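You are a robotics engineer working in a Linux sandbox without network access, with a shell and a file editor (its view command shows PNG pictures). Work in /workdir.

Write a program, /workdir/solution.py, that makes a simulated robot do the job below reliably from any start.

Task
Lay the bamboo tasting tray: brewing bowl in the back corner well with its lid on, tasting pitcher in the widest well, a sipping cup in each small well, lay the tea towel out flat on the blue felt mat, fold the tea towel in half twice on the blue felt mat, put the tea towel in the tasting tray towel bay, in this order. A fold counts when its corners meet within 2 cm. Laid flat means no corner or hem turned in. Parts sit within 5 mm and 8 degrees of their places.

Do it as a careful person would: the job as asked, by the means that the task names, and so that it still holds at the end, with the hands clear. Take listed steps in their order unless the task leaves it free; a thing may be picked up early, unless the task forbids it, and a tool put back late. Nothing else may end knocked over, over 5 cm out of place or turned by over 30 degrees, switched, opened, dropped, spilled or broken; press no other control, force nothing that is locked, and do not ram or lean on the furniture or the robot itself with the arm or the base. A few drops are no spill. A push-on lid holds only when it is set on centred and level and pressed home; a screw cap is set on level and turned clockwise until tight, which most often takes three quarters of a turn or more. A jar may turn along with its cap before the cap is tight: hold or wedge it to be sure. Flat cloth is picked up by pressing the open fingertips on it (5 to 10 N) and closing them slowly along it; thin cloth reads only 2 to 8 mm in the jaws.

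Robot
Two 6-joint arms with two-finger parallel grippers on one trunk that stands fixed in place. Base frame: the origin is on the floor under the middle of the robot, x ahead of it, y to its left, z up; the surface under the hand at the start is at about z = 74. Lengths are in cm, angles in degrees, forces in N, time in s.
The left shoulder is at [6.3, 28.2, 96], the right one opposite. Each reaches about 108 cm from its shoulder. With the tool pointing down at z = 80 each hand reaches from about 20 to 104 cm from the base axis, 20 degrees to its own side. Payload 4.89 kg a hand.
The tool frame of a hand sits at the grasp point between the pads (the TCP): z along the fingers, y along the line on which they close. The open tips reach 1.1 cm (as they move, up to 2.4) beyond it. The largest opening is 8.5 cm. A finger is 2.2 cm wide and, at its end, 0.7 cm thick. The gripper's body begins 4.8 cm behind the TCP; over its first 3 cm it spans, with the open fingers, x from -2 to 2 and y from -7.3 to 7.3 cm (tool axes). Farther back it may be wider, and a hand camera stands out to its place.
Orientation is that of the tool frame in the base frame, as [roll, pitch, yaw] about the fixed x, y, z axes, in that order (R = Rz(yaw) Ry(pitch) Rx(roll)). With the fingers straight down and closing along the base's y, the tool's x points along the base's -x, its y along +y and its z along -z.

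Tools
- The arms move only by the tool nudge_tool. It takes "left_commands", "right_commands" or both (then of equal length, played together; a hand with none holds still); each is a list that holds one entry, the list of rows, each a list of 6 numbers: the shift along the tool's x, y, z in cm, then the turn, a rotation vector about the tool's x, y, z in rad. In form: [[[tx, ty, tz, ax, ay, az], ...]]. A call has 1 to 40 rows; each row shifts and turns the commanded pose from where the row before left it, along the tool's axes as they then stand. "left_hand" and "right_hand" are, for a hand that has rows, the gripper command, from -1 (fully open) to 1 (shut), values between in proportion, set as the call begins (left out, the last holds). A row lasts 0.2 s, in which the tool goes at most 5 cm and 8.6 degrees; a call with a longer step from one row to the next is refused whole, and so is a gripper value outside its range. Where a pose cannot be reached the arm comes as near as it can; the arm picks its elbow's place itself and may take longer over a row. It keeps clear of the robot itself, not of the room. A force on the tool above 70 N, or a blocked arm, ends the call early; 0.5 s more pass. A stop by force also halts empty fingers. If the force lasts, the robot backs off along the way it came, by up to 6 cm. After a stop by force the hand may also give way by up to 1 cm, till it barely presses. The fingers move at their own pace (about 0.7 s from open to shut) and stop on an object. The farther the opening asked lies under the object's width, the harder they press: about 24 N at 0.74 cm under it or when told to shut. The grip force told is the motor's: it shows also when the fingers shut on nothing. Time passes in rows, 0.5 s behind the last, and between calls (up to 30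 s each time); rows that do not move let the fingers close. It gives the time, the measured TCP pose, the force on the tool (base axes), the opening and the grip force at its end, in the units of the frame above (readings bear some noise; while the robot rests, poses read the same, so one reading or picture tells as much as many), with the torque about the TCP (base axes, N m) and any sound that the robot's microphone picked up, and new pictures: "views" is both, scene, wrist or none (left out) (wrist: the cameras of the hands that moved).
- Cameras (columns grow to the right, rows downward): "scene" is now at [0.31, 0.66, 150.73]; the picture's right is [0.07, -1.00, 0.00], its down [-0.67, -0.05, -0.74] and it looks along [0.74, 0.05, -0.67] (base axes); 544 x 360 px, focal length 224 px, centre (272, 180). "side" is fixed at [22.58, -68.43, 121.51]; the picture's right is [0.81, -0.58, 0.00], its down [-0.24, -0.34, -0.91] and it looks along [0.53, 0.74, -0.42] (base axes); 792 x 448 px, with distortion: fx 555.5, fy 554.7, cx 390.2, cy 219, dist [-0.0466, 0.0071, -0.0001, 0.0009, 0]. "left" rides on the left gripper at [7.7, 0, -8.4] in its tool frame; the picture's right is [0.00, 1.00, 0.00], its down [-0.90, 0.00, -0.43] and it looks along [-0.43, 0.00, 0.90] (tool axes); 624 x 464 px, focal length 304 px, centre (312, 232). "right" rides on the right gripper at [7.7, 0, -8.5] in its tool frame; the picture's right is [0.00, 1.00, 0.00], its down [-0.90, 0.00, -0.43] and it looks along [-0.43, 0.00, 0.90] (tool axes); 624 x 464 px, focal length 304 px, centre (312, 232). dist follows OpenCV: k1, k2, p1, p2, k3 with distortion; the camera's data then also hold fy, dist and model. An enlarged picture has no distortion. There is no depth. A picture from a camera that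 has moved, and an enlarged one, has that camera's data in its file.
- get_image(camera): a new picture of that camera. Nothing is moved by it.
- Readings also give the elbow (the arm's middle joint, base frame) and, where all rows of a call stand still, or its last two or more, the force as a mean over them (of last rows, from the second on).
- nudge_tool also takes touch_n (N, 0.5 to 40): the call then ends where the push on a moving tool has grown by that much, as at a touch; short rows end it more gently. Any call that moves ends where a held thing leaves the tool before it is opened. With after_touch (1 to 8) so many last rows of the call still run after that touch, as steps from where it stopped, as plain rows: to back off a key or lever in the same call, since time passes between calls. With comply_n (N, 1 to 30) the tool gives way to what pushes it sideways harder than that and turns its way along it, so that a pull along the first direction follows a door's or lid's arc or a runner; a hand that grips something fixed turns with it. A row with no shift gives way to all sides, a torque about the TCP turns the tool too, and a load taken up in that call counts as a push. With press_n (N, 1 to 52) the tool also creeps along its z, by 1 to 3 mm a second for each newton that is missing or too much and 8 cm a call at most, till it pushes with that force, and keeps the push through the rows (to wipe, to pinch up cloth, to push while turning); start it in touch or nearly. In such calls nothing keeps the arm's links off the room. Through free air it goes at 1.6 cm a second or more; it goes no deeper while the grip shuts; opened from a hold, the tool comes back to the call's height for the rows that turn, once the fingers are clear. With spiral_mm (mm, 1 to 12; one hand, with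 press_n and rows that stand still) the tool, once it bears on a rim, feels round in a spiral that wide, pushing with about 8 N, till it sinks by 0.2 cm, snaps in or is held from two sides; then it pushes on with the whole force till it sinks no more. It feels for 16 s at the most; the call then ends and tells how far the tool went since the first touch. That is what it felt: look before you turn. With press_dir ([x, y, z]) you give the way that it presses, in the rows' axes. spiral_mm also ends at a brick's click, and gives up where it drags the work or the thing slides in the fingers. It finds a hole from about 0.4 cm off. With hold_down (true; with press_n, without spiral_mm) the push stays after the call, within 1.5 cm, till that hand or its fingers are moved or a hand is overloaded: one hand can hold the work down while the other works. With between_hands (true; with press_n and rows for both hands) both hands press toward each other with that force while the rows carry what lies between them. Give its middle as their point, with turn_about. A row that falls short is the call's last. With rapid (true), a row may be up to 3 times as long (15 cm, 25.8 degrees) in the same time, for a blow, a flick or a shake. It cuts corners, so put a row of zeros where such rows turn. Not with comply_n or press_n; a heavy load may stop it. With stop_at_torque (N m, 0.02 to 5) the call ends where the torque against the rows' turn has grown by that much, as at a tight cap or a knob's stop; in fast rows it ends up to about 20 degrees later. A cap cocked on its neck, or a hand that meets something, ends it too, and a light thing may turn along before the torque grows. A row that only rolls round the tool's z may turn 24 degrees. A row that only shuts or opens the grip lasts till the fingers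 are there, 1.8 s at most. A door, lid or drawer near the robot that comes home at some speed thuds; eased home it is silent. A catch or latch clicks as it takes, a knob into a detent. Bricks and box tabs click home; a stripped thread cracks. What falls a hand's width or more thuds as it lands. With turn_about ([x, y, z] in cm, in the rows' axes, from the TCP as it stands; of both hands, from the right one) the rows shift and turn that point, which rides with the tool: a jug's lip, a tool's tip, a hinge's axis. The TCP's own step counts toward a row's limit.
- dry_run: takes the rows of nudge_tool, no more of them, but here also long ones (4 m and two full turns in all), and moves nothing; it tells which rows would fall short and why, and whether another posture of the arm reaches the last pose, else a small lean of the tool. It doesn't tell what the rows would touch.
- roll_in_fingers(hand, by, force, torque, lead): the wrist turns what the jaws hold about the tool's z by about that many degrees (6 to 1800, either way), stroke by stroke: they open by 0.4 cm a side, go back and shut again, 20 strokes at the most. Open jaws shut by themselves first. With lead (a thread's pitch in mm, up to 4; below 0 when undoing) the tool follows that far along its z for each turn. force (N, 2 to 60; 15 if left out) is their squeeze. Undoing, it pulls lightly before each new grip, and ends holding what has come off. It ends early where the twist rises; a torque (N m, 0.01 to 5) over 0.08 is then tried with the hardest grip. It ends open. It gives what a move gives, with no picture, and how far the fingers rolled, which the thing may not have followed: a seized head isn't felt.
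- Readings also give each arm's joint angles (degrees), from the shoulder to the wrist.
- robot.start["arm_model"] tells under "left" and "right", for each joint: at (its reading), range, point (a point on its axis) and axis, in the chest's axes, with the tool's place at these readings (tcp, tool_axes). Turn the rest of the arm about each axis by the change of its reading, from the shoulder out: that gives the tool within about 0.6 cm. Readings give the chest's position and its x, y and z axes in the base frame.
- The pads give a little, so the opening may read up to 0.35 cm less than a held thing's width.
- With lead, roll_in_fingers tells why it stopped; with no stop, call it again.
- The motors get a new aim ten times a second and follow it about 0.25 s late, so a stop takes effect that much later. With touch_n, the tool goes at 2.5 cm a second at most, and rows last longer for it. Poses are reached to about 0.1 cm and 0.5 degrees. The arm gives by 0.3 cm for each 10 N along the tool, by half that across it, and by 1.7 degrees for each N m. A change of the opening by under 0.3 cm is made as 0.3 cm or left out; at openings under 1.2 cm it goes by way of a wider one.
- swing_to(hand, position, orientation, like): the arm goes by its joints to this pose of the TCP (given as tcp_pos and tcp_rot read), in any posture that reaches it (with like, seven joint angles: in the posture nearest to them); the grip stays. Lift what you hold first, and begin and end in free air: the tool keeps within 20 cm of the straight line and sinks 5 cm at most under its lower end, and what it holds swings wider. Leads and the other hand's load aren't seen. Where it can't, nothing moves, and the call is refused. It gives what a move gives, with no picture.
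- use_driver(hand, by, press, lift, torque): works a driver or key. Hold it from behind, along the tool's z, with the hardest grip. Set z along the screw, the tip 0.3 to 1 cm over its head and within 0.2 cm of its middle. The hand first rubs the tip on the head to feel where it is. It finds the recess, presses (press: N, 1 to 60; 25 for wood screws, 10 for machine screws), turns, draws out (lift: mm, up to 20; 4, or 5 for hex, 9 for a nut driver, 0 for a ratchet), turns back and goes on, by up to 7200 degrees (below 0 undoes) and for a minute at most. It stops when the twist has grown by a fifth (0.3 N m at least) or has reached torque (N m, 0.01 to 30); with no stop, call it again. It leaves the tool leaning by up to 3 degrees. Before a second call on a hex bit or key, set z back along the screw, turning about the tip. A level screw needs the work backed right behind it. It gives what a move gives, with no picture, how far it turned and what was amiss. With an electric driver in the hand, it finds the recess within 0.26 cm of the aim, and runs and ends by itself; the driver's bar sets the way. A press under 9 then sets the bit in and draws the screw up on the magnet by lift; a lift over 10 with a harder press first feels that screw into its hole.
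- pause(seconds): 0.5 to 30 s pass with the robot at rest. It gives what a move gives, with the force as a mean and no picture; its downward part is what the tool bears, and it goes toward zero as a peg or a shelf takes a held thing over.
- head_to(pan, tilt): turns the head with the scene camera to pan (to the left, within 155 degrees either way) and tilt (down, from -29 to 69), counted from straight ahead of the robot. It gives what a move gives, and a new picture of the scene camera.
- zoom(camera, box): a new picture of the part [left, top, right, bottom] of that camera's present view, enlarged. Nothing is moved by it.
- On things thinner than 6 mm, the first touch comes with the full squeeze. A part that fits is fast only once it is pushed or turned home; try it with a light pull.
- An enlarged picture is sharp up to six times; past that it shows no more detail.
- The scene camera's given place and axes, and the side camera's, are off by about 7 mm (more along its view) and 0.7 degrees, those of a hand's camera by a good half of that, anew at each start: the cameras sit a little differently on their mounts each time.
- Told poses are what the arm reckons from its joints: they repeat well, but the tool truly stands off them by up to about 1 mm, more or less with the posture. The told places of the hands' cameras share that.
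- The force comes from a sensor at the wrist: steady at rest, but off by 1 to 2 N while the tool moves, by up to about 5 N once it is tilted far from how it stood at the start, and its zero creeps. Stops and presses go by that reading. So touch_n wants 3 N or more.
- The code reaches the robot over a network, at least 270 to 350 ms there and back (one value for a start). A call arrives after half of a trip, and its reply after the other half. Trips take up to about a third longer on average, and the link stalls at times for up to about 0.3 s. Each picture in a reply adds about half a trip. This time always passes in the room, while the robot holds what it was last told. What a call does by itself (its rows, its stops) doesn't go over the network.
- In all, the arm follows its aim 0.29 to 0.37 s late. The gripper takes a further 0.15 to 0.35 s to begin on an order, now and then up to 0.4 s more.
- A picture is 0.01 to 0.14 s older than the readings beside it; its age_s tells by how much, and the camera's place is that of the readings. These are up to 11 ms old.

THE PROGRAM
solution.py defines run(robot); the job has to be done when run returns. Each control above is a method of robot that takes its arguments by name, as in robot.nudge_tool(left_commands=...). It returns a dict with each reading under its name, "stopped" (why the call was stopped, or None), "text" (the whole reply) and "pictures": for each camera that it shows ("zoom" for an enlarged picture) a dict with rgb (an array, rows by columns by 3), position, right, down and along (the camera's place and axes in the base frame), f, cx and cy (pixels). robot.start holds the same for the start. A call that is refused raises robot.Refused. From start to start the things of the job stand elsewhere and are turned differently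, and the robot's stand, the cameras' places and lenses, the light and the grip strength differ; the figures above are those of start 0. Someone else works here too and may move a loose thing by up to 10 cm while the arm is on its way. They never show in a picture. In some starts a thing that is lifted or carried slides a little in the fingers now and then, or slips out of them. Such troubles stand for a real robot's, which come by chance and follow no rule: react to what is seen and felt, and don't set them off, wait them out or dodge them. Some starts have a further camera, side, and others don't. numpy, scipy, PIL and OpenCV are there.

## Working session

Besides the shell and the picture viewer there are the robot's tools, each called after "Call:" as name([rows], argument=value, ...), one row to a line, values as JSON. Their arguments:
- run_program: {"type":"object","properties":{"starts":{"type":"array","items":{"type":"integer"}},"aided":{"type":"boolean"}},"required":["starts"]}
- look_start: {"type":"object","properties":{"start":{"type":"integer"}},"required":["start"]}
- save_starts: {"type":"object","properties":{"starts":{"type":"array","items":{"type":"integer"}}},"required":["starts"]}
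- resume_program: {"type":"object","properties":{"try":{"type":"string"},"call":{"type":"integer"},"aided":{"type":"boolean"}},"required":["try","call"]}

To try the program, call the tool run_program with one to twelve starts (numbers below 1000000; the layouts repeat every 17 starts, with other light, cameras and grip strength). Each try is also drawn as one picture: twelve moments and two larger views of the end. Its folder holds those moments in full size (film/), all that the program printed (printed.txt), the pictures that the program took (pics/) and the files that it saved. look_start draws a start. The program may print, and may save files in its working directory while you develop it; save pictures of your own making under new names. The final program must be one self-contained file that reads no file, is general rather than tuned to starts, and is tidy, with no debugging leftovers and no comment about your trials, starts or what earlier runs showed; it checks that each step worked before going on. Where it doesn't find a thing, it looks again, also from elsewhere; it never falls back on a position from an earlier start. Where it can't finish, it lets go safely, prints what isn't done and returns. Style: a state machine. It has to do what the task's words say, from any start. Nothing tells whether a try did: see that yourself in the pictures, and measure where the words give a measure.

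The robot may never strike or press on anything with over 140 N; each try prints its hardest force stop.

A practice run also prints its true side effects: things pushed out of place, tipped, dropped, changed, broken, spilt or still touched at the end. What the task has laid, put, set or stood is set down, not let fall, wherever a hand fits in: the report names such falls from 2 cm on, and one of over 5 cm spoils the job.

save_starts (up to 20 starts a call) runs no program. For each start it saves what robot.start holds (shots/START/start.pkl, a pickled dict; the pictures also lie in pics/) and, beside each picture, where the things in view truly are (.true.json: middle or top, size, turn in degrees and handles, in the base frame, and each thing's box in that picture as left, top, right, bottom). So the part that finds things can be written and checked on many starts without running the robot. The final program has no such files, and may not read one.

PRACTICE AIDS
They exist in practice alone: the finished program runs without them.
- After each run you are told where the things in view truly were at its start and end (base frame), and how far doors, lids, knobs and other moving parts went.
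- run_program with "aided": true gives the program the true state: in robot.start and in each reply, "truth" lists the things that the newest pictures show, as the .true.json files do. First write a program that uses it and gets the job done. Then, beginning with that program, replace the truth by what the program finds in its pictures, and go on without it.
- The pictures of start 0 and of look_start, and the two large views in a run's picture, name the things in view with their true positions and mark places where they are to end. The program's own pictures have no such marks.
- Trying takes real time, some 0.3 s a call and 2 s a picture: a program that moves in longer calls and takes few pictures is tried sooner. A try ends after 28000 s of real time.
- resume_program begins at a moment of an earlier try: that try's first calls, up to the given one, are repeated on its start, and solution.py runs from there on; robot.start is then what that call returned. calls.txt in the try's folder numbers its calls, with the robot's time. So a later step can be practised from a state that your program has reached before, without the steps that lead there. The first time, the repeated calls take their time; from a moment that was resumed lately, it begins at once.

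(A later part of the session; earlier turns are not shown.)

```bash
cd /workdir && ls && wc -l src/*.py dev/*.py && cat src/p0_geometry.py src/p1_robot.py
```

```text
__pycache__
dev
out
pics
runs
shots
solution.py
src
start0
tools
  129 src/p0_geometry.py
  267 src/p1_robot.py
   54 src/p2_mat.py
  243 src/p3_tray.py
  111 src/p4_serve.py
   72 src/p5_towel.py
   67 src/p6_cloth.py
  238 src/p8_job.py
  132 dev/base.py
   54 dev/data.py
   41 dev/dbg.py
   19 dev/e1.py
   17 dev/e2.py
   34 dev/e3.py
   21 dev/e4.py
   23 dev/e5.py
   46 dev/e6.py
   22 dev/e7.py
   18 dev/e8.py
   19 dev/e9.py
   78 dev/tw.py
 1705 total
"""Lay the bamboo tasting tray, then spread, fold and stow the tea towel.

Lengths are in cm, angles in degrees, places in the robot's base frame.
"""
from collections import Counter
from dataclasses import dataclass, replace
from functools import cached_property
from itertools import combinations, permutations, product

import cv2
import numpy as np
from scipy import ndimage
from scipy.optimize import least_squares
from scipy.spatial.transform import Rotation

HANDS = ("left", "right")
SIDE = {"left": 1.0, "right": -1.0}
UP = np.array([0.0, 0.0, 1.0])
FINGERS_DOWN = np.diag([-1.0, 1.0, -1.0])
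TABLE_Z = 74.0
MAX_OPENING = 8.5
MAT_Z = TABLE_Z + 0.4
# The table top's extent about the middle of the mat, and how far the walls stand off it.
TABLE_FRONT, TABLE_BACK, TABLE_LEFT = -22.5, 32.5, 63.5
WALL_GAP = 1.7

# Colours as hue, spread of the hue and least saturation.
BLUE = (222, 25, 0.25)
BAMBOO = (36, 13, 0.28)
RED = (5, 17, 0.30)


class Trouble(Exception):
    """A step cannot be carried out."""


# ---------------------------------------------------------------- geometry

def unit(v):
    v = np.asarray(v, float)
    return v / max(np.linalg.norm(v), 1e-9)


def dist(a, b):
    return float(np.linalg.norm(np.asarray(a, float) - b))


def heading(v):
    return float(np.degrees(np.arctan2(v[1], v[0])))


def direction(angle):
    return np.array([np.cos(np.radians(angle)), np.sin(np.radians(angle))])


def wrap(angle, period=360.0):
    return (angle + period / 2) % period - period / 2


def lifted(xy, z):
    """Points of the plane, put at height z."""
    xy = np.asarray(xy, float)[..., :2]
    return np.concatenate([xy, np.broadcast_to(z, xy.shape[:-1])[..., None]], -1)


def turn(axis, angle):
    return Rotation.from_rotvec(unit(axis) * np.radians(angle)).as_matrix()


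def tool_down(yaw=0.0, lean=0.0):
    """Fingers down and closing across the heading yaw; a positive lean points them along it."""
    return turn(UP, yaw) @ turn((0, -1, 0), lean) @ FINGERS_DOWN


def tip_reach(opening):
    """How far the fingertips stand beyond the TCP."""
    return 2.4 - 5.7 * (1 - np.sqrt(1 - ((opening / 2 - 0.55) / 5.7) ** 2))


def gripper_points(position, rotation, opening):
    """Points on the outside of the fingers, the gripper's body and the camera."""
    tip, pad = tip_reach(opening), opening / 2
    profile = [(1.1, pad, tip), (1.1, pad + 0.7, tip), (1.1, pad + 0.9, tip - 1.5), (1.1, pad + 1.3, tip - 3),
               (1.6, pad + 2.8, tip - 4.5), (2.0, pad + 3.1, -4.8), (2.0, pad / 2, -4.8), (10.0, 2.2, -8.0)]
    local = [(x * across, y * side, z) for x, y, z in profile for across in (-1, 0, 1) for side in (-1, 1)
             if x < 5 or across > 0]
    return position + np.array(local) @ rotation.T


def beads(a, b, radius, count):
    """A capsule as rows of x, y, z, radius."""
    return np.column_stack([np.linspace(a, b, count), np.full(count, radius)])


def gap(first, second):
    """The least clearance between two sets of spheres."""
    apart = np.linalg.norm(first[:, None, :3] - second[None, :, :3], axis=-1)
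    return float((apart - first[:, None, 3] - second[None, :, 3]).min())


@dataclass
class Rect:
    """A rectangle in the plane; size[0] runs along the heading yaw."""
    centre: np.ndarray
    yaw: float
    size: np.ndarray

    @classmethod
    def around(cls, points):
        """The smallest rectangle round the points, with its yaw within 45 degrees of straight ahead."""
        centre, size, angle = cv2.minAreaRect(np.asarray(points, np.float32))
        yaw = wrap(angle, 90.0)
        return cls(np.array(centre), yaw, np.array(size if round((angle - yaw) / 90) % 2 == 0 else size[::-1]))

    @property
    def axes(self):
        return np.array([direction(self.yaw), direction(self.yaw + 90)])

    def at(self, *local):
        return self.centre + np.array(local) @ self.axes

    def local(self, points):
        return (np.asarray(points, float)[..., :2] - self.centre) @ self.axes.T

    def outside(self, points):
        """How far the points lie outside the rectangle; negative inside."""
        return (np.abs(self.local(points)) - self.size / 2).max(-1)




# ---------------------------------------------------------------- arms and cameras

class Arm:
    """Closed-form kinematics of one arm, in the elbow-up posture that it starts in."""

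    def __init__(self, start, hand):
        model = start["arm_model"][hand]
        point, axis = np.array(model["point"]), np.array(model["axis"])
        self.base = point[0] + start["chest position"]
        self.side = SIDE[hand]
        across = axis[1]

        def in_plane(v):
            return np.linalg.norm(v - across * (v @ across))

        self.upper = in_plane(point[3] - point[1])
        self.fore = in_plane(point[4] - point[3])
        self.offset = abs((point[5] - point[0]) @ across)
        self.wrist_link = abs((point[6] - point[5]) @ axis[5])
        self.tool_link = abs((model["tcp"] - point[5]) @ axis[6])

    def solve(self, position, rotation):
        """The joints' places for a tool pose, the reach left over and the wrist's roll."""
        wrist = position - self.tool_link * rotation[:, 2]
        flat = (wrist - self.base)[:2]
        swing = np.degrees(np.arcsin(min(1.0, self.offset / np.linalg.norm(flat))))
        ahead = lifted(direction(heading(flat) + self.side * swing), 0.0)
        left = np.cross(UP, ahead)
        link = unit(np.cross(rotation[:, 2], left))
        knuckle = wrist - self.wrist_link * link
        end = knuckle + self.side * self.offset * left
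        span = dist(end, self.base)
        along = (span ** 2 + self.upper ** 2 - self.fore ** 2) / (2 * span)
        chord = unit(end - self.base)
        rise = np.sqrt(max(self.upper ** 2 - along ** 2, 0.0))
        return dict(wrist=wrist, knuckle=knuckle, end=end, outward=self.side * left,
                    elbow=self.base + along * chord + rise * np.cross(chord, left),
                    spare=self.upper + self.fore - span,
                    roll=np.degrees(np.arctan2(rotation[:, 1] @ link, -rotation[:, 0] @ link)))

    def reaches(self, position, rotation):
        joints = self.solve(position, rotation)
        return joints["spare"] > 0.3 and abs(joints["roll"]) < 171

    def blendable(self, position, rotation):
        """A pose as place, yaw and lean, so that blends of two never wind the wrist past its stop."""
        *_, z, w = Rotation.from_matrix(rotation @ FINGERS_DOWN).as_quat()
        ahead = heading(position - self.base) + 10 * self.side
        yaw = ahead + wrap(np.degrees(2 * np.arctan2(z, w)) - ahead)
        lean = Rotation.from_matrix(turn(UP, -yaw) @ rotation @ FINGERS_DOWN).as_rotvec()
        return np.r_[position, np.radians(yaw), lean[:2]]

    @staticmethod
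    def unblended(numbers):
        spin = Rotation.from_rotvec(numbers[3] * UP) * Rotation.from_rotvec([*numbers[4:], 0.0])
        return numbers[:3], spin.as_matrix() @ FINGERS_DOWN

    def spheres(self, position, rotation):
        """The forearm, the wrist, the gripper's body and the camera."""
        j = self.solve(position, rotation)
        link = unit(j["wrist"] - j["knuckle"])

        def on_tool(*local):
            return position + rotation @ local

        return np.vstack([
            beads(j["elbow"], j["elbow"] - 14 * j["outward"], 5.8, 3),
            beads(j["elbow"], j["end"], 4.2, 9),
            beads(j["end"] + 2 * j["outward"], j["knuckle"], 4.2, 5),
            beads(j["knuckle"] - 2 * link, j["wrist"], 4.2, 4),
            beads(j["wrist"] - 2 * rotation[:, 2], on_tool(0, 0, -11), 4.3, 5),
            beads(on_tool(0, -4.5, -6), on_tool(0, 4.5, -6), 2.6, 4),
            beads(on_tool(8, 0, -9.5), on_tool(8, 0, -9.5), 3.0, 1)])


def white_balance(rgb):
    """Gains that make the pale, bright parts of a picture grey."""
    colours = rgb[::4, ::4].reshape(-1, 3) + 1.0
    pale = colours[colours.min(1) > 0.68 * colours.max(1)]
    if len(pale) < 200:
        return np.ones(3)
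    pale = pale[pale.sum(1) >= np.percentile(pale.sum(1), 60)]
    return 1 / np.median(pale / pale.mean(1, keepdims=True), 0)


@dataclass
class View:
    """A picture with the pose and the lens of its camera."""
    rgb: np.ndarray
    position: np.ndarray
    axes: np.ndarray
    focal: float
    centre: np.ndarray
    clear: np.ndarray

    @classmethod
    def of(cls, picture, gains):
        axes = np.column_stack([picture["right"], picture["down"], picture["along"]])
        rgb = (picture["rgb"] * gains / 255).astype(np.float32)
        return cls(rgb, np.array(picture["position"], float), Rotation.from_matrix(axes).as_matrix(),
                   picture["f"], np.array([picture["cx"], picture["cy"]]), np.ones(rgb.shape[:2], np.float32))

    def without_fingers(self, position, rotation, opening=MAX_OPENING):
        """The same picture with the gripper marked as hiding what lies behind it."""
        clear = self.clear.copy()
        tip, pad = tip_reach(opening), opening / 2
        boxes = [((-2.0, 2.0), (-7.6, 7.6), (-6.5, -4.7))]
        for side in (-1, 1):
            boxes.append(((-1.35, 1.35), (side * (pad - 0.2), side * (pad + 1.0)), (-3.5, tip + 0.25)))
            boxes.append(((-1.7, 1.7), (side * (pad - 0.5), side * (pad + 3.3)), (-5.0, tip - 4.1)))
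        for box in boxes:
            corners = self.project(position + np.array(list(product(*box))) @ rotation.T)
            cv2.fillConvexPoly(clear, cv2.convexHull(np.clip(corners, -9999, 9999).astype(np.int32)), 0.0)
        return replace(self, clear=clear)

    @cached_property
    def hsv(self):
        return cv2.cvtColor(cv2.GaussianBlur(self.rgb, (0, 0), 0.8), cv2.COLOR_RGB2HSV)

    def coloured(self, colour):
        """1 where the picture shows that colour, else 0."""
        hue, spread, saturation = colour
        return ((np.abs(wrap(self.hsv[..., 0] - hue)) < spread) & (self.hsv[..., 1] > saturation)
                & (self.hsv[..., 2] > 0.07)).astype(np.float32)

    def shifted(self, error):
        """The same picture with a mounting error (cm and rad, in the camera's axes) taken out."""
        return replace(self, position=self.position + self.axes @ error[:3],
                       axes=self.axes @ Rotation.from_rotvec(error[3:6]).as_matrix())

    def project(self, points):
        local = (np.asarray(points, float) - self.position) @ self.axes
        return self.centre + self.focal * local[..., :2] / np.maximum(local[..., 2:], 1e-3)

    def rays(self, pixels):
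        return lifted((np.asarray(pixels, float) - self.centre) / self.focal, 1.0) @ self.axes.T

    def on_plane(self, pixels, z):
        rays = self.rays(pixels)
        return (self.position + rays * (z - self.position[2]) / rays[..., 2:])[..., :2]

    def sample(self, image, points, outside=0.0):
        """The values of an image of this view's size at a 2-D array of points."""
        uv = np.clip(self.project(points) - 0.5, -9, 9999).astype(np.float32)
        return cv2.remap(image, uv[..., 0], uv[..., 1], cv2.INTER_LINEAR,
                         borderMode=cv2.BORDER_CONSTANT, borderValue=(outside,) * 3)


class Body:
    """The robot's controls in terms of poses in the base frame. A path is a list of (position, rotation)."""

    def __init__(self, robot):
        self.robot = robot
        self.state = robot.start
        self.arm = {hand: Arm(robot.start, hand) for hand in HANDS}
        self.camera_error = {hand: np.zeros(6) for hand in HANDS}
        self.gains = {name: white_balance(picture["rgb"]) for name, picture in robot.start["pictures"].items()}
        self.walls = np.full(2, np.inf)

    def position(self, hand):
        return np.array(self.state[hand + "_tcp_pos"], float)

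    def rotation(self, hand):
        return Rotation.from_euler("xyz", self.state[hand + "_tcp_rot"], degrees=True).as_matrix()

    def pose(self, hand):
        return self.position(hand), self.rotation(hand)

    def opening(self, hand):
        return self.state[hand + "_grip_width"]

    def squeeze(self, hand):
        return self.state[hand + "_finger_force"]

    def force(self, hand):
        return np.array(self.state.get(hand + "_mean force", self.state[hand + "_ft_force"]), float)

    def look(self, hand):
        picture = self.robot.get_image(camera=hand)["pictures"][hand]
        view = View.of(picture, self.gains[hand]).shifted(self.camera_error[hand])
        return view.without_fingers(*self.pose(hand), self.opening(hand))

    def room(self, poses):
        """The least clearance of the arms from the walls and from each other; negative if out of reach."""
        if not all(self.arm[hand].reaches(*pose) for hand, pose in poses.items()):
            return -9.0
        balls = {hand: self.arm[hand].spheres(*poses.get(hand, self.pose(hand))) for hand in HANDS}
        return min(gap(*balls.values()), *((self.walls - balls[hand][:, :2] - balls[hand][:, 3:]).min()
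                                           for hand in poses))

    def steps(self, paths, step=4.5, start=None):
        """The poses, row by row, that take the hands along their paths in step with each other."""
        now = {hand: self.arm[hand].blendable(*(start[hand] if start else self.pose(hand))) for hand in paths}
        steps = []
        for goals in zip(*paths.values()):
            ends = {hand: self.arm[hand].blendable(*goal) for hand, goal in zip(paths, goals)}
            legs = [ends[hand] - now[hand] for hand in paths]
            count = max(max(np.linalg.norm(leg[:3]) / step, (abs(leg[3]) + np.linalg.norm(leg[4:])) / 0.148)
                        for leg in legs)
            for share in np.linspace(0, 1, int(count) + 2)[1:]:
                steps.append({hand: Arm.unblended(now[hand] + share * leg) for hand, leg in zip(paths, legs)})
            now = ends
        return steps

    def is_free(self, paths, start=None):
        return all(self.room(poses) > 0.3 for poses in self.steps(paths, start=start))

    def move(self, paths, step=4.5, opening=None, settle=0, **options):
        """Follow the paths; gives the reason if the hands did not get to their ends."""
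        rows = {hand: [] for hand in paths}
        last = {hand: self.pose(hand) for hand in paths}
        for poses in self.steps(paths, step):
            for hand, (position, rotation) in poses.items():
                before, axes = last[hand]
                rows[hand].append([*((position - before) @ axes).tolist(),
                                   *Rotation.from_matrix(axes.T @ rotation).as_rotvec().tolist()])
            last = poses
        rows = {hand: part + [[0.0] * 6] * settle for hand, part in rows.items()}
        for first in range(0, len(next(iter(rows.values()))), 40):
            call = {hand + "_commands": [part[first:first + 40]] for hand, part in rows.items()}
            if opening is not None and first == 0:
                call.update({hand + "_hand": float(1 - 2 * opening / MAX_OPENING) for hand in rows})
            self.state = self.robot.nudge_tool(**call, **options)
            if self.state["stopped"]:
                return self.state["stopped"]
        if "press_n" not in options and any(
                dist(self.position(hand), position) > 1.0 or np.trace(self.rotation(hand).T @ rotation) < 2.99
                for hand, (position, rotation) in last.items()):
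            return "the arm fell short"
        return None

    def go(self, paths, **options):
        """A move through free air, which has to be possible and to arrive."""
        if not self.is_free(paths):
            raise Trouble("no free way for the arm")
        reason = self.move(paths, **options)
        if reason:
            raise Trouble(reason)

    def travel(self, hand, pose, **options):
        """Go to a pose above the table, by way of open space where the straight way is not free."""
        here, base = self.pose(hand), self.arm[hand].base
        z = max(here[0][2], pose[0][2], TABLE_Z + 20)
        ways = [[pose]]
        for hub in (lifted(base[:2] + 72 * unit((pose[0] - base)[:2]), z), np.array([68.0, 24.0 * SIDE[hand], z])):
            ways += [[(hub, here[1]), (hub, pose[1]), pose], [(hub, tool_down()), (hub, pose[1]), pose]]
        self.go({hand: next((way for way in ways if self.is_free({hand: way})), ways[0])}, **options)

    def travel_both(self, poses, **options):
        """Both hands go to poses above the table: together if they can, else one makes way for the other."""
        if self.is_free({hand: [pose] for hand, pose in poses.items()}):
            return self.go({hand: [pose] for hand, pose in poses.items()}, **options)
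        for hand in sorted(HANDS, key=lambda hand: -SIDE[hand] * self.position(hand)[1]):
            self.travel(hand, (np.array([64.0, 40.0 * SIDE[hand], TABLE_Z + 28]), tool_down()), **options)
        for hand, pose in poses.items():
            self.travel(hand, pose, **options)

    def hold(self, hands, rows=1, **options):
        """Rows that stand still, for working the fingers or pressing."""
        return self.move({hand: [] for hand in hands}, settle=rows, **options)

    def shift(self, hands, by, **options):
        return self.move({hand: [(self.position(hand) + by, self.rotation(hand))] for hand in hands}, **options)
```

```bash
cd /workdir && cat src/p5_towel.py src/p6_cloth.py dev/dbg.py dev/tw.py dev/e9.py
```

```text
# ---------------------------------------------------------------- seeing the towel

TOWEL_SIDE = 29.5


@dataclass
class Corner:
    """A tip of the towel's outline, the heading of its bisector, and how likely it is a free corner."""
    point: np.ndarray
    inward: float
    score: float
    features: tuple = ()


class Towel:
    """The towel's outline, from pictures taken from above."""
    STEP = 0.25

    def __init__(self, views, near, z=MAT_Z + 0.15):
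        self.patch = patch = Patch(near, 36.0, 0.12)
        clear = np.array([patch.seen(view, view.clear, z) > 0.99 for view in views])
        red = np.array([patch.seen(view, view.coloured(RED), z) > 0.5 for view in views])
        mask = ndimage.binary_closing((red | ~clear).all(0) & clear.any(0), iterations=2)
        self.mask = mask = largest(ndimage.binary_opening(ndimage.binary_fill_holes(mask), iterations=2))
        self.area = mask.sum() * patch.step ** 2
        if self.area < 100:
            raise Trouble("the towel is not to be seen")
        self.whole = (ndimage.binary_dilation(mask, iterations=4) & ~ndimage.binary_erosion(clear.any(0))).sum() < 30
        self.centre = patch.points[mask].mean(0)
        self.shades = [np.where(seen & mask, np.log(patch.seen(view, view.rgb, z).mean(-1) + 0.02), np.nan)
                       for view, seen in zip(views, clear)]
        pixels = max(cv2.findContours(mask.T.astype(np.uint8), cv2.RETR_EXTERNAL, cv2.CHAIN_APPROX_NONE)[0], key=len)
        loop = ndimage.gaussian_filter1d(patch.place(pixels[:, 0]), 1.5, axis=0, mode="wrap")
        way = np.r_[0, np.cumsum(np.linalg.norm(np.roll(loop, -1, 0) - loop, axis=1))]
        self.outline = np.column_stack([np.interp(np.arange(0, way[-1], self.STEP), way[:-1], part, period=way[-1])
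                                        for part in loop.T])
        self.box = Rect.around(self.outline)

    @cached_property
    def corners(self):
        """The outline's tips, the likeliest free corners first."""
        points = self.outline @ (1, 1j)
        if cv2.contourArea(self.outline.astype(np.float32), oriented=True) < 0:
            points = points[::-1]
        bend = np.angle((np.roll(points, -8) - points) / (points - np.roll(points, 8)), deg=True)
        tips = np.nonzero((bend > 30) & (bend == ndimage.maximum_filter1d(bend, 17, mode="wrap")))[0]
        return sorted((self.corner(np.roll(points, -tip)) for tip in tips), key=lambda corner: -corner.score)

    def corner(self, points):
        """Judge the tip at the first of these points: a free corner is square, sharp, straight and evenly lit."""
        arms, middles, wobble = [], [], 0.0
        for arm in (points[3:20], points[-3:-20:-1]):
            along = np.polyfit(np.arange(len(arm)), arm, 1)[0]
            arms.append(along / abs(along))
            middles.append(arm.mean())
            wobble += ((arm - arm.mean()) / arms[-1]).imag.std()
        angle = np.angle(arms[1] / arms[0], deg=True) % 360
        meet = middles[0] + arms[0] * ((middles[1] - middles[0]) / arms[1]).imag / (arms[0] / arms[1]).imag
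        blunt = abs(meet - points[0])
        tip = meet if blunt < 0.6 else points[0]
        point = np.array([tip.real, tip.imag])
        inside = (np.linalg.norm(self.patch.points - point, axis=-1) < 5) & self.inner
        patches = [shade[inside][np.isfinite(shade[inside])] for shade in self.shades]
        uneven = max(np.ptp(np.percentile(values, (2, 98))) for values in patches if len(values) > 20)
        score = np.exp(-((angle - 90) / 25) ** 2 - (wobble / 0.3) ** 2 - (blunt / 1.2) ** 2 - (uneven / 0.5) ** 2)
        return Corner(point, np.angle(arms[0], deg=True) + angle / 2, score, (angle, wobble, blunt, uneven))

    @cached_property
    def inner(self):
        return ndimage.binary_erosion(self.mask, iterations=3)


# ---------------------------------------------------------------- handling the towel

PINCH_OPENING = 3.6
PINCH_FORCE = 7.0


def by_tips(tips, rotation, opening=0.0):
    """The tool's pose that puts the fingertips at a point."""
    return tips - tip_reach(opening) * rotation[:, 2], rotation


class Cloth:
    """Looking at the towel, pinching it and moving it, with one hand or both."""

    def __init__(self, body, mat):
        self.body, self.mat = body, mat

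    def tips(self, hand):
        position, rotation = self.body.pose(hand)
        return position + tip_reach(self.body.opening(hand)) * rotation[:, 2]

    def reaching(self, hand, tips, rotation):
        """The pose with shut fingertips at a point, leaning away from the arm's base as far as it has to."""
        arm = self.body.arm[hand]
        axis = np.cross(lifted(tips - arm.base, 0.0), UP)
        poses = (by_tips(tips, turn(axis, lean) @ rotation) for lean in range(0, 50, 2))
        return next((pose for pose in poses if arm.solve(*pose)["spare"] > 1.2), by_tips(tips, rotation))

    def look(self, near):
        """The towel as both hands see it from either side of a place."""
        body, views = self.body, []
        x, y = min(near[0], self.mat.centre[0]) - 4, near[1]
        poses = {hand: self.reaching(hand, np.array([x, y + 11 * SIDE[hand], TABLE_Z + 27]), tool_down(-90 * SIDE[hand]))
                 for hand in HANDS}
        body.travel_both(poses, opening=MAX_OPENING, settle=1)
        self.views = [body.look(hand) for hand in HANDS]
        return Towel(self.views, near)

    def pinch_pose(self, hand, point, yaw):
        """Open fingertips on the cloth, closing across the heading yaw; None if the arm cannot get there."""
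        for lean in sorted(range(-40, 41, 2), key=abs):
            rotation = tool_down(yaw, lean)
            tips = lifted(point, (MAT_Z if self.mat.outside(point) < 1 else TABLE_Z) + 1.1 * abs(rotation[2, 0]))
            pose = by_tips(tips, rotation, PINCH_OPENING)
            if all(self.body.arm[hand].reaches(*raised(pose, by)) for by in (-0.5, 6.0)) \
                    and self.body.arm[hand].solve(*pose)["spare"] > 0.8:
                return pose
        return None

    def pinch(self, hand, pose):
        """Press the open fingertips on the cloth and close them along it; tells whether they hold some."""
        body = self.body
        body.move({hand: [raised(pose, 0.5)]}, step=0.5, touch_n=4)
        press = dict(press_n=PINCH_FORCE, press_dir=(-UP @ pose[1]).tolist())
        body.hold([hand], rows=3, **press)
        body.hold([hand], rows=2, opening=0.0, **press)
        body.shift([hand], 0.8 * UP, step=0.4)
        return self.holds(hand)

    def holds(self, hand):
        return 0.05 < self.body.opening(hand) < 2.0

    def release(self, hands):
        self.body.hold(hands, rows=2, opening=PINCH_OPENING)
        self.body.shift(hands, 8 * UP, step=2.0)



# ---- development helpers
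import pickle, time, builtins, re
_T0 = time.time()
def log(*a):
    with open('log.txt', 'a') as f: f.write(' '.join(str(x) for x in a) + '\n')
def print(*a): log('PRINT', *a)
np.set_printoptions(precision=2, suppress=True, linewidth=200)
class Spy:
    def __init__(s, robot):
        s._r = robot; s.start = robot.start; s.Refused = robot.Refused; s.n = 0; s.truth = {}; s.tw = None; s.seen = {}; s._note(robot.start)
    def _note(s, r):
        for t in r.get('truth') or []:
            s.truth[t['name']] = t
            if 'centre' in t and t['name'] != 'tea towel':
                old = s.seen.setdefault(t['name'], [])
                key = [*t['centre'], t.get('tilt', 0) / 10]
                if s.n and old and 'shirt' not in t['name'] and min(np.linalg.norm(np.array(o) - key) for o in old) > 0.25: log('      MOVED', t['name'], t['centre'], t['yaw'], t.get('tilt'))
                old.append(key)
            if t['name'] == 'tea towel':
                if s.tw is None or t['own_corners'] != s.tw['own_corners']: log('      tw', t['own_corners'], t['top_z'], t['lies_open'])
                s.tw = t
    def __getattr__(s, name):
        f = getattr(s._r, name)
        def g(**k):
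            r = f(**k); s.n += 1; s.last = r
            if name == 'nudge_tool':
                hs = [h for h in ('left', 'right') if h + '_commands' in k]
                o = {a: b for a, b in k.items() if a in ('press_n', 'touch_n', 'spiral_mm')}
                log(f"  [{s.n} t={r['time_s']} {time.time()-_T0:.0f}s n={len(k[hs[0]+'_commands'][0])} {o or ''}]", *[f"{h[0]} {r[h+'_tcp_pos']} F{r[h+'_ft_force']} w={r[h+'_grip_width']} g={r[h+'_finger_force']}" for h in hs], (r['stopped'] or '')[:90])
                for l in r['text'].split('\n'):
                    if l.split(':')[0] not in r and not l.startswith('stopped'): log('      >', l[:200])
            elif name == 'dry_run': log(f"  [{s.n} dry]", r['text'][:200])
            elif name != 'get_image': log(f"  [{s.n} {name}]")
            else: log(f"  [{s.n} pic {k['camera']}]")
            s._note(r)
            return r
        return g
def which(robot):
    return int(np.argmin(np.linalg.norm(np.array([[70.15, 30.19, 101.57], [63.51, 34.08, 103.96], [52.51, 30.75, 98.34], [56.02, 32.42, 102.75], [63.52, 26.09, 102.34], [67.89, 40.35, 104.45], [52.42, 29.17, 98.96], [69.75, 31.92, 101.77], [66.79, 31.86, 104.71], [67.82, 31.49, 98.75], [56.86, 23.07, 106.98], [53.35, 32.15, 99.97], [59.67, 20.04, 105.21], [66.89, 32.83, 103.63], [65.36, 34.39, 104.49], [56.09, 25.23, 99.61], [64.35, 37.31, 106.19]]) - robot.start['left_tcp_pos'], axis=1)))

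def setup(robot, cal=True):
    r=Spy(robot); j=Job(r)
    if cal:
        j.find_mat(); j.calibrate_cameras()
    else:
        j.mat=Rect(np.array([81,-5.5]),0.,np.array([36.,35.])); j.body.walls=j.mat.centre+(TABLE_BACK,TABLE_LEFT)+WALL_GAP
    log('CAL',{h:e.round(5).tolist() for h,e in j.body.camera_error.items()})
    return r,j,j.body,Cloth(j.body,j.mat)
def own(r): return np.array(r.tw['own_corners'])
def snap(r,c,t,name,marks=()):
    P=Patch(c.mat.centre+(0,-8),(24,34),0.12); ims=[P.seen(v,v.rgb,MAT_Z) for v in c.views]; cl=[P.seen(v,v.clear,MAT_Z)[...,None] for v in c.views]
    im=np.clip(255*sum(i*k for i,k in zip(ims,cl))/np.maximum(sum(cl),1e-3),0,255).astype(np.uint8)[::-1,::-1,::-1].copy()
    def px(p): q=(np.asarray(p)[:2]-P.low)/P.step; return int(im.shape[1]-1-q[1]),int(im.shape[0]-1-q[0])
    for k,p in enumerate(own(r)): cv2.circle(im,px(p),4,(0,255,255),1)
    for k in t.corners: cv2.putText(im,'%.2f'%k.score,px(k.point),0,.5,(255,255,255),1); cv2.circle(im,px(k.point),2,(255,255,255),-1)
    for p in marks: cv2.drawMarker(im,px(p),(0,255,0),0,8)
    cv2.imwrite('v_%03d_%s.png'%(r.n,name),im)
    log('LOOK',r.n,name,'area %.0f'%t.area,t.box.centre,round(t.box.yaw,1),t.box.size,t.whole,'own',own(r).tolist(),r.tw['lies_open'],r.tw['top_z'])
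def shot(r,name,cam='scene'):
    p=(r.zoom(camera='scene',box=[200,60,380,240]) if cam=='scene' else r.get_image(camera=cam))['pictures']
    cv2.imwrite('s_%03d_%s.png'%(r.n,name),list(p.values())[0]['rgb'][...,::-1])
def plan_pair(c,a,b,body_side,along=1.8,across=2.2,skew=0):
    """a,b: corner points. returns cost, {hand:(pose,yaw)}, line heading (right->left)"""
    best=(np.inf,None,None)
    for L,R in ((a,b),(b,a)):
        u=unit(L-R); n=np.array([u[1],-u[0]]); n=n*np.sign(n@(body_side-L)); line=heading(u)
        pts={'left':L-along*u+across*n,'right':R+along*u+across*n}; s=np.sign(n@[u[1],-u[0]])
        for fl,fr in product((0,180),repeat=2):
            yaws={'left':line+180+fl+s*skew,'right':line+fr-s*skew}
            ps={h:c.pinch_pose(h,pts[h],yaws[h]) for h in HANDS}
            if any(p is None for p in ps.values()): continue
            room=min(c.body.room(ps),c.body.room({h:raised(p,6) for h,p in ps.items()}))
            if room<1: continue
            cost=abs(wrap(line-90))*.3+(fl+fr)/9+sum(np.degrees(np.arccos(min(1,-p[1][2,2]))) for p in ps.values())
            if cost<best[0]: best=(cost,{h:(ps[h],yaws[h]) for h in HANDS},line)
    return best
def both(c,centre,line,span,z,yaws,tilt=0):
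    return {h:c.reaching(h,lifted(centre+SIDE[h]*span/2*direction(line),z),turn((0,-1,0),tilt)@tool_down(yaws[h]+line)) for h in HANDS}
def paths(poses): return {h:[p[h] for p in poses] for h in HANDS}
def resqueeze(r,b,h,mode):
    if b.squeeze(h)>12 or not mode: return
    w0,g0=b.opening(h),b.squeeze(h)
    if mode==1: b.hold([h],rows=2,opening=0.04); b.hold([h],rows=2,opening=0.)
    if mode==2: b.hold([h],rows=1,opening=w0+.35); b.hold([h],rows=2,opening=0.)
    log('RESQ',mode,w0,g0,'->',b.opening(h),b.squeeze(h))
def tension(b):
    b.hold(HANDS,rows=3); return (b.force('right')-b.force('left'))[1]/2
def spread(r,c,plan,line,span=None,mode=0,near=-12.6,name=''):
    b=c.body
    b.travel_both({h:raised(p,6) for h,(p,y) in plan.items()},opening=PINCH_OPENING)
    for h,(p,y) in plan.items():
        c.pinch(h,p); log('PINCH',h,b.opening(h),b.squeeze(h)); resqueeze(r,b,h,mode)
    if not all(c.holds(h) for h in HANDS): log('FAILPINCH'); c.release(HANDS); return False
    L,R=c.tips('left')[:2],c.tips('right')[:2]; d=dist(L,R); yaws={h:y-line for h,(p,y) in plan.items()}
    mid=(L+R)/2; hang=c.mat.centre+(-3,0); Z=MAT_Z+31; rot=wrap(90-line)
    way=[both(c,mid,line,d-.5,MAT_Z+7,yaws)]+[both(c,mid+s*(hang-mid),line+s*rot,d-.5,MAT_Z+7+s*24,yaws) for s in (.25,.5,.75,1)]
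    log('free',b.is_free(paths(way)))
    why=b.move(paths(way),step=2.5)
    if why: log('LOST',why[:60]); b.shift(HANDS,(MAT_Z+8-b.position('left')[2])*UP); c.release(HANDS); return False
    d-=.5; t0=tension(b)
    for k in range(14):
        step=1.5 if d<23.5 else .7
        b.move(paths([both(c,hang,90,d+step,Z,yaws)]),step=.4); d+=step
        t=tension(b)-t0; log('TENSION',round(d,1),round(t,2))
        if t>.9: d-=t/2.2; break
    log('HANG',d,own(r).tolist(),c.tips('left'),c.tips('right'),b.opening('left'),b.squeeze('left'),b.opening('right'),b.squeeze('right')); shot(r,'hang')
    m=c.mat.centre
    way=[both(c,m+(x,0),90,d,MAT_Z+z,yaws) for x,z in ((17,30),(15,25.5),(near+4,5),(near,1.0))]
    log('free',b.is_free(paths(way)))
    why=b.move(paths(way),step=2.2,settle=1)
    if why: log('LOST',why[:60]); b.shift(HANDS,(MAT_Z+6-b.position('left')[2])*UP)
    c.release(HANDS); return not why
def true_pair(r,t):
    O=own(r); vis=[min(t.corners,key=lambda k:dist(k.point,o[:2])) for o in O]
    ok=[dist(k.point,o[:2])<1.6 for k,o in zip(vis,O)]
    ps=[(vis[i],vis[(i+1)%4]) for i in range(4) if ok[i] and ok[(i+1)%4] and dist(vis[i].point,vis[(i+1)%4].point)>15]
    return sorted(ps,key=lambda p:-p[0].score*p[1].score)
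def run(robot):
    global PINCH_OPENING
    v=which(robot); r,j,b,c=setup(robot)
    mode=v%3; skew=[0,45][v//3%2]; PINCH_OPENING=[3.6,4.6][v//6%2]; across={0:PINCH_OPENING/2+.7,45:2.3}[skew]; along={0:1.8,45:2.3}[skew]
    log('VARIANT',mode,skew,PINCH_OPENING)
    near=np.array([77.4,-31.9])
    for it in range(3):
        t=c.look(near); near=t.centre
        ps=true_pair(r,t)
        if it==0: a,bb=(min(t.corners,key=lambda k:dist(k.point,p)).point for p in ((66.9,-22.2),(73.8,-42.5)))
        elif ps: a,bb=ps[0][0].point,ps[0][1].point
        else:
            a=t.corners[0].point; bb=max((k for k in t.corners if 14<dist(k.point,a)<31),key=lambda k:k.score).point
        snap(r,c,t,f'it{it}',(a,bb))
        if it==2 or r.tw['lies_open']>.97: break
        cost,plan,line=plan_pair(c,a,bb,t.centre,along,across,skew)
        log('PLAN',cost,line,plan and {h:(p[0],round(y)) for h,(p,y) in plan.items()})
        if plan is None: break
        spread(r,c,plan,line,mode=mode); near=c.mat.centre
```

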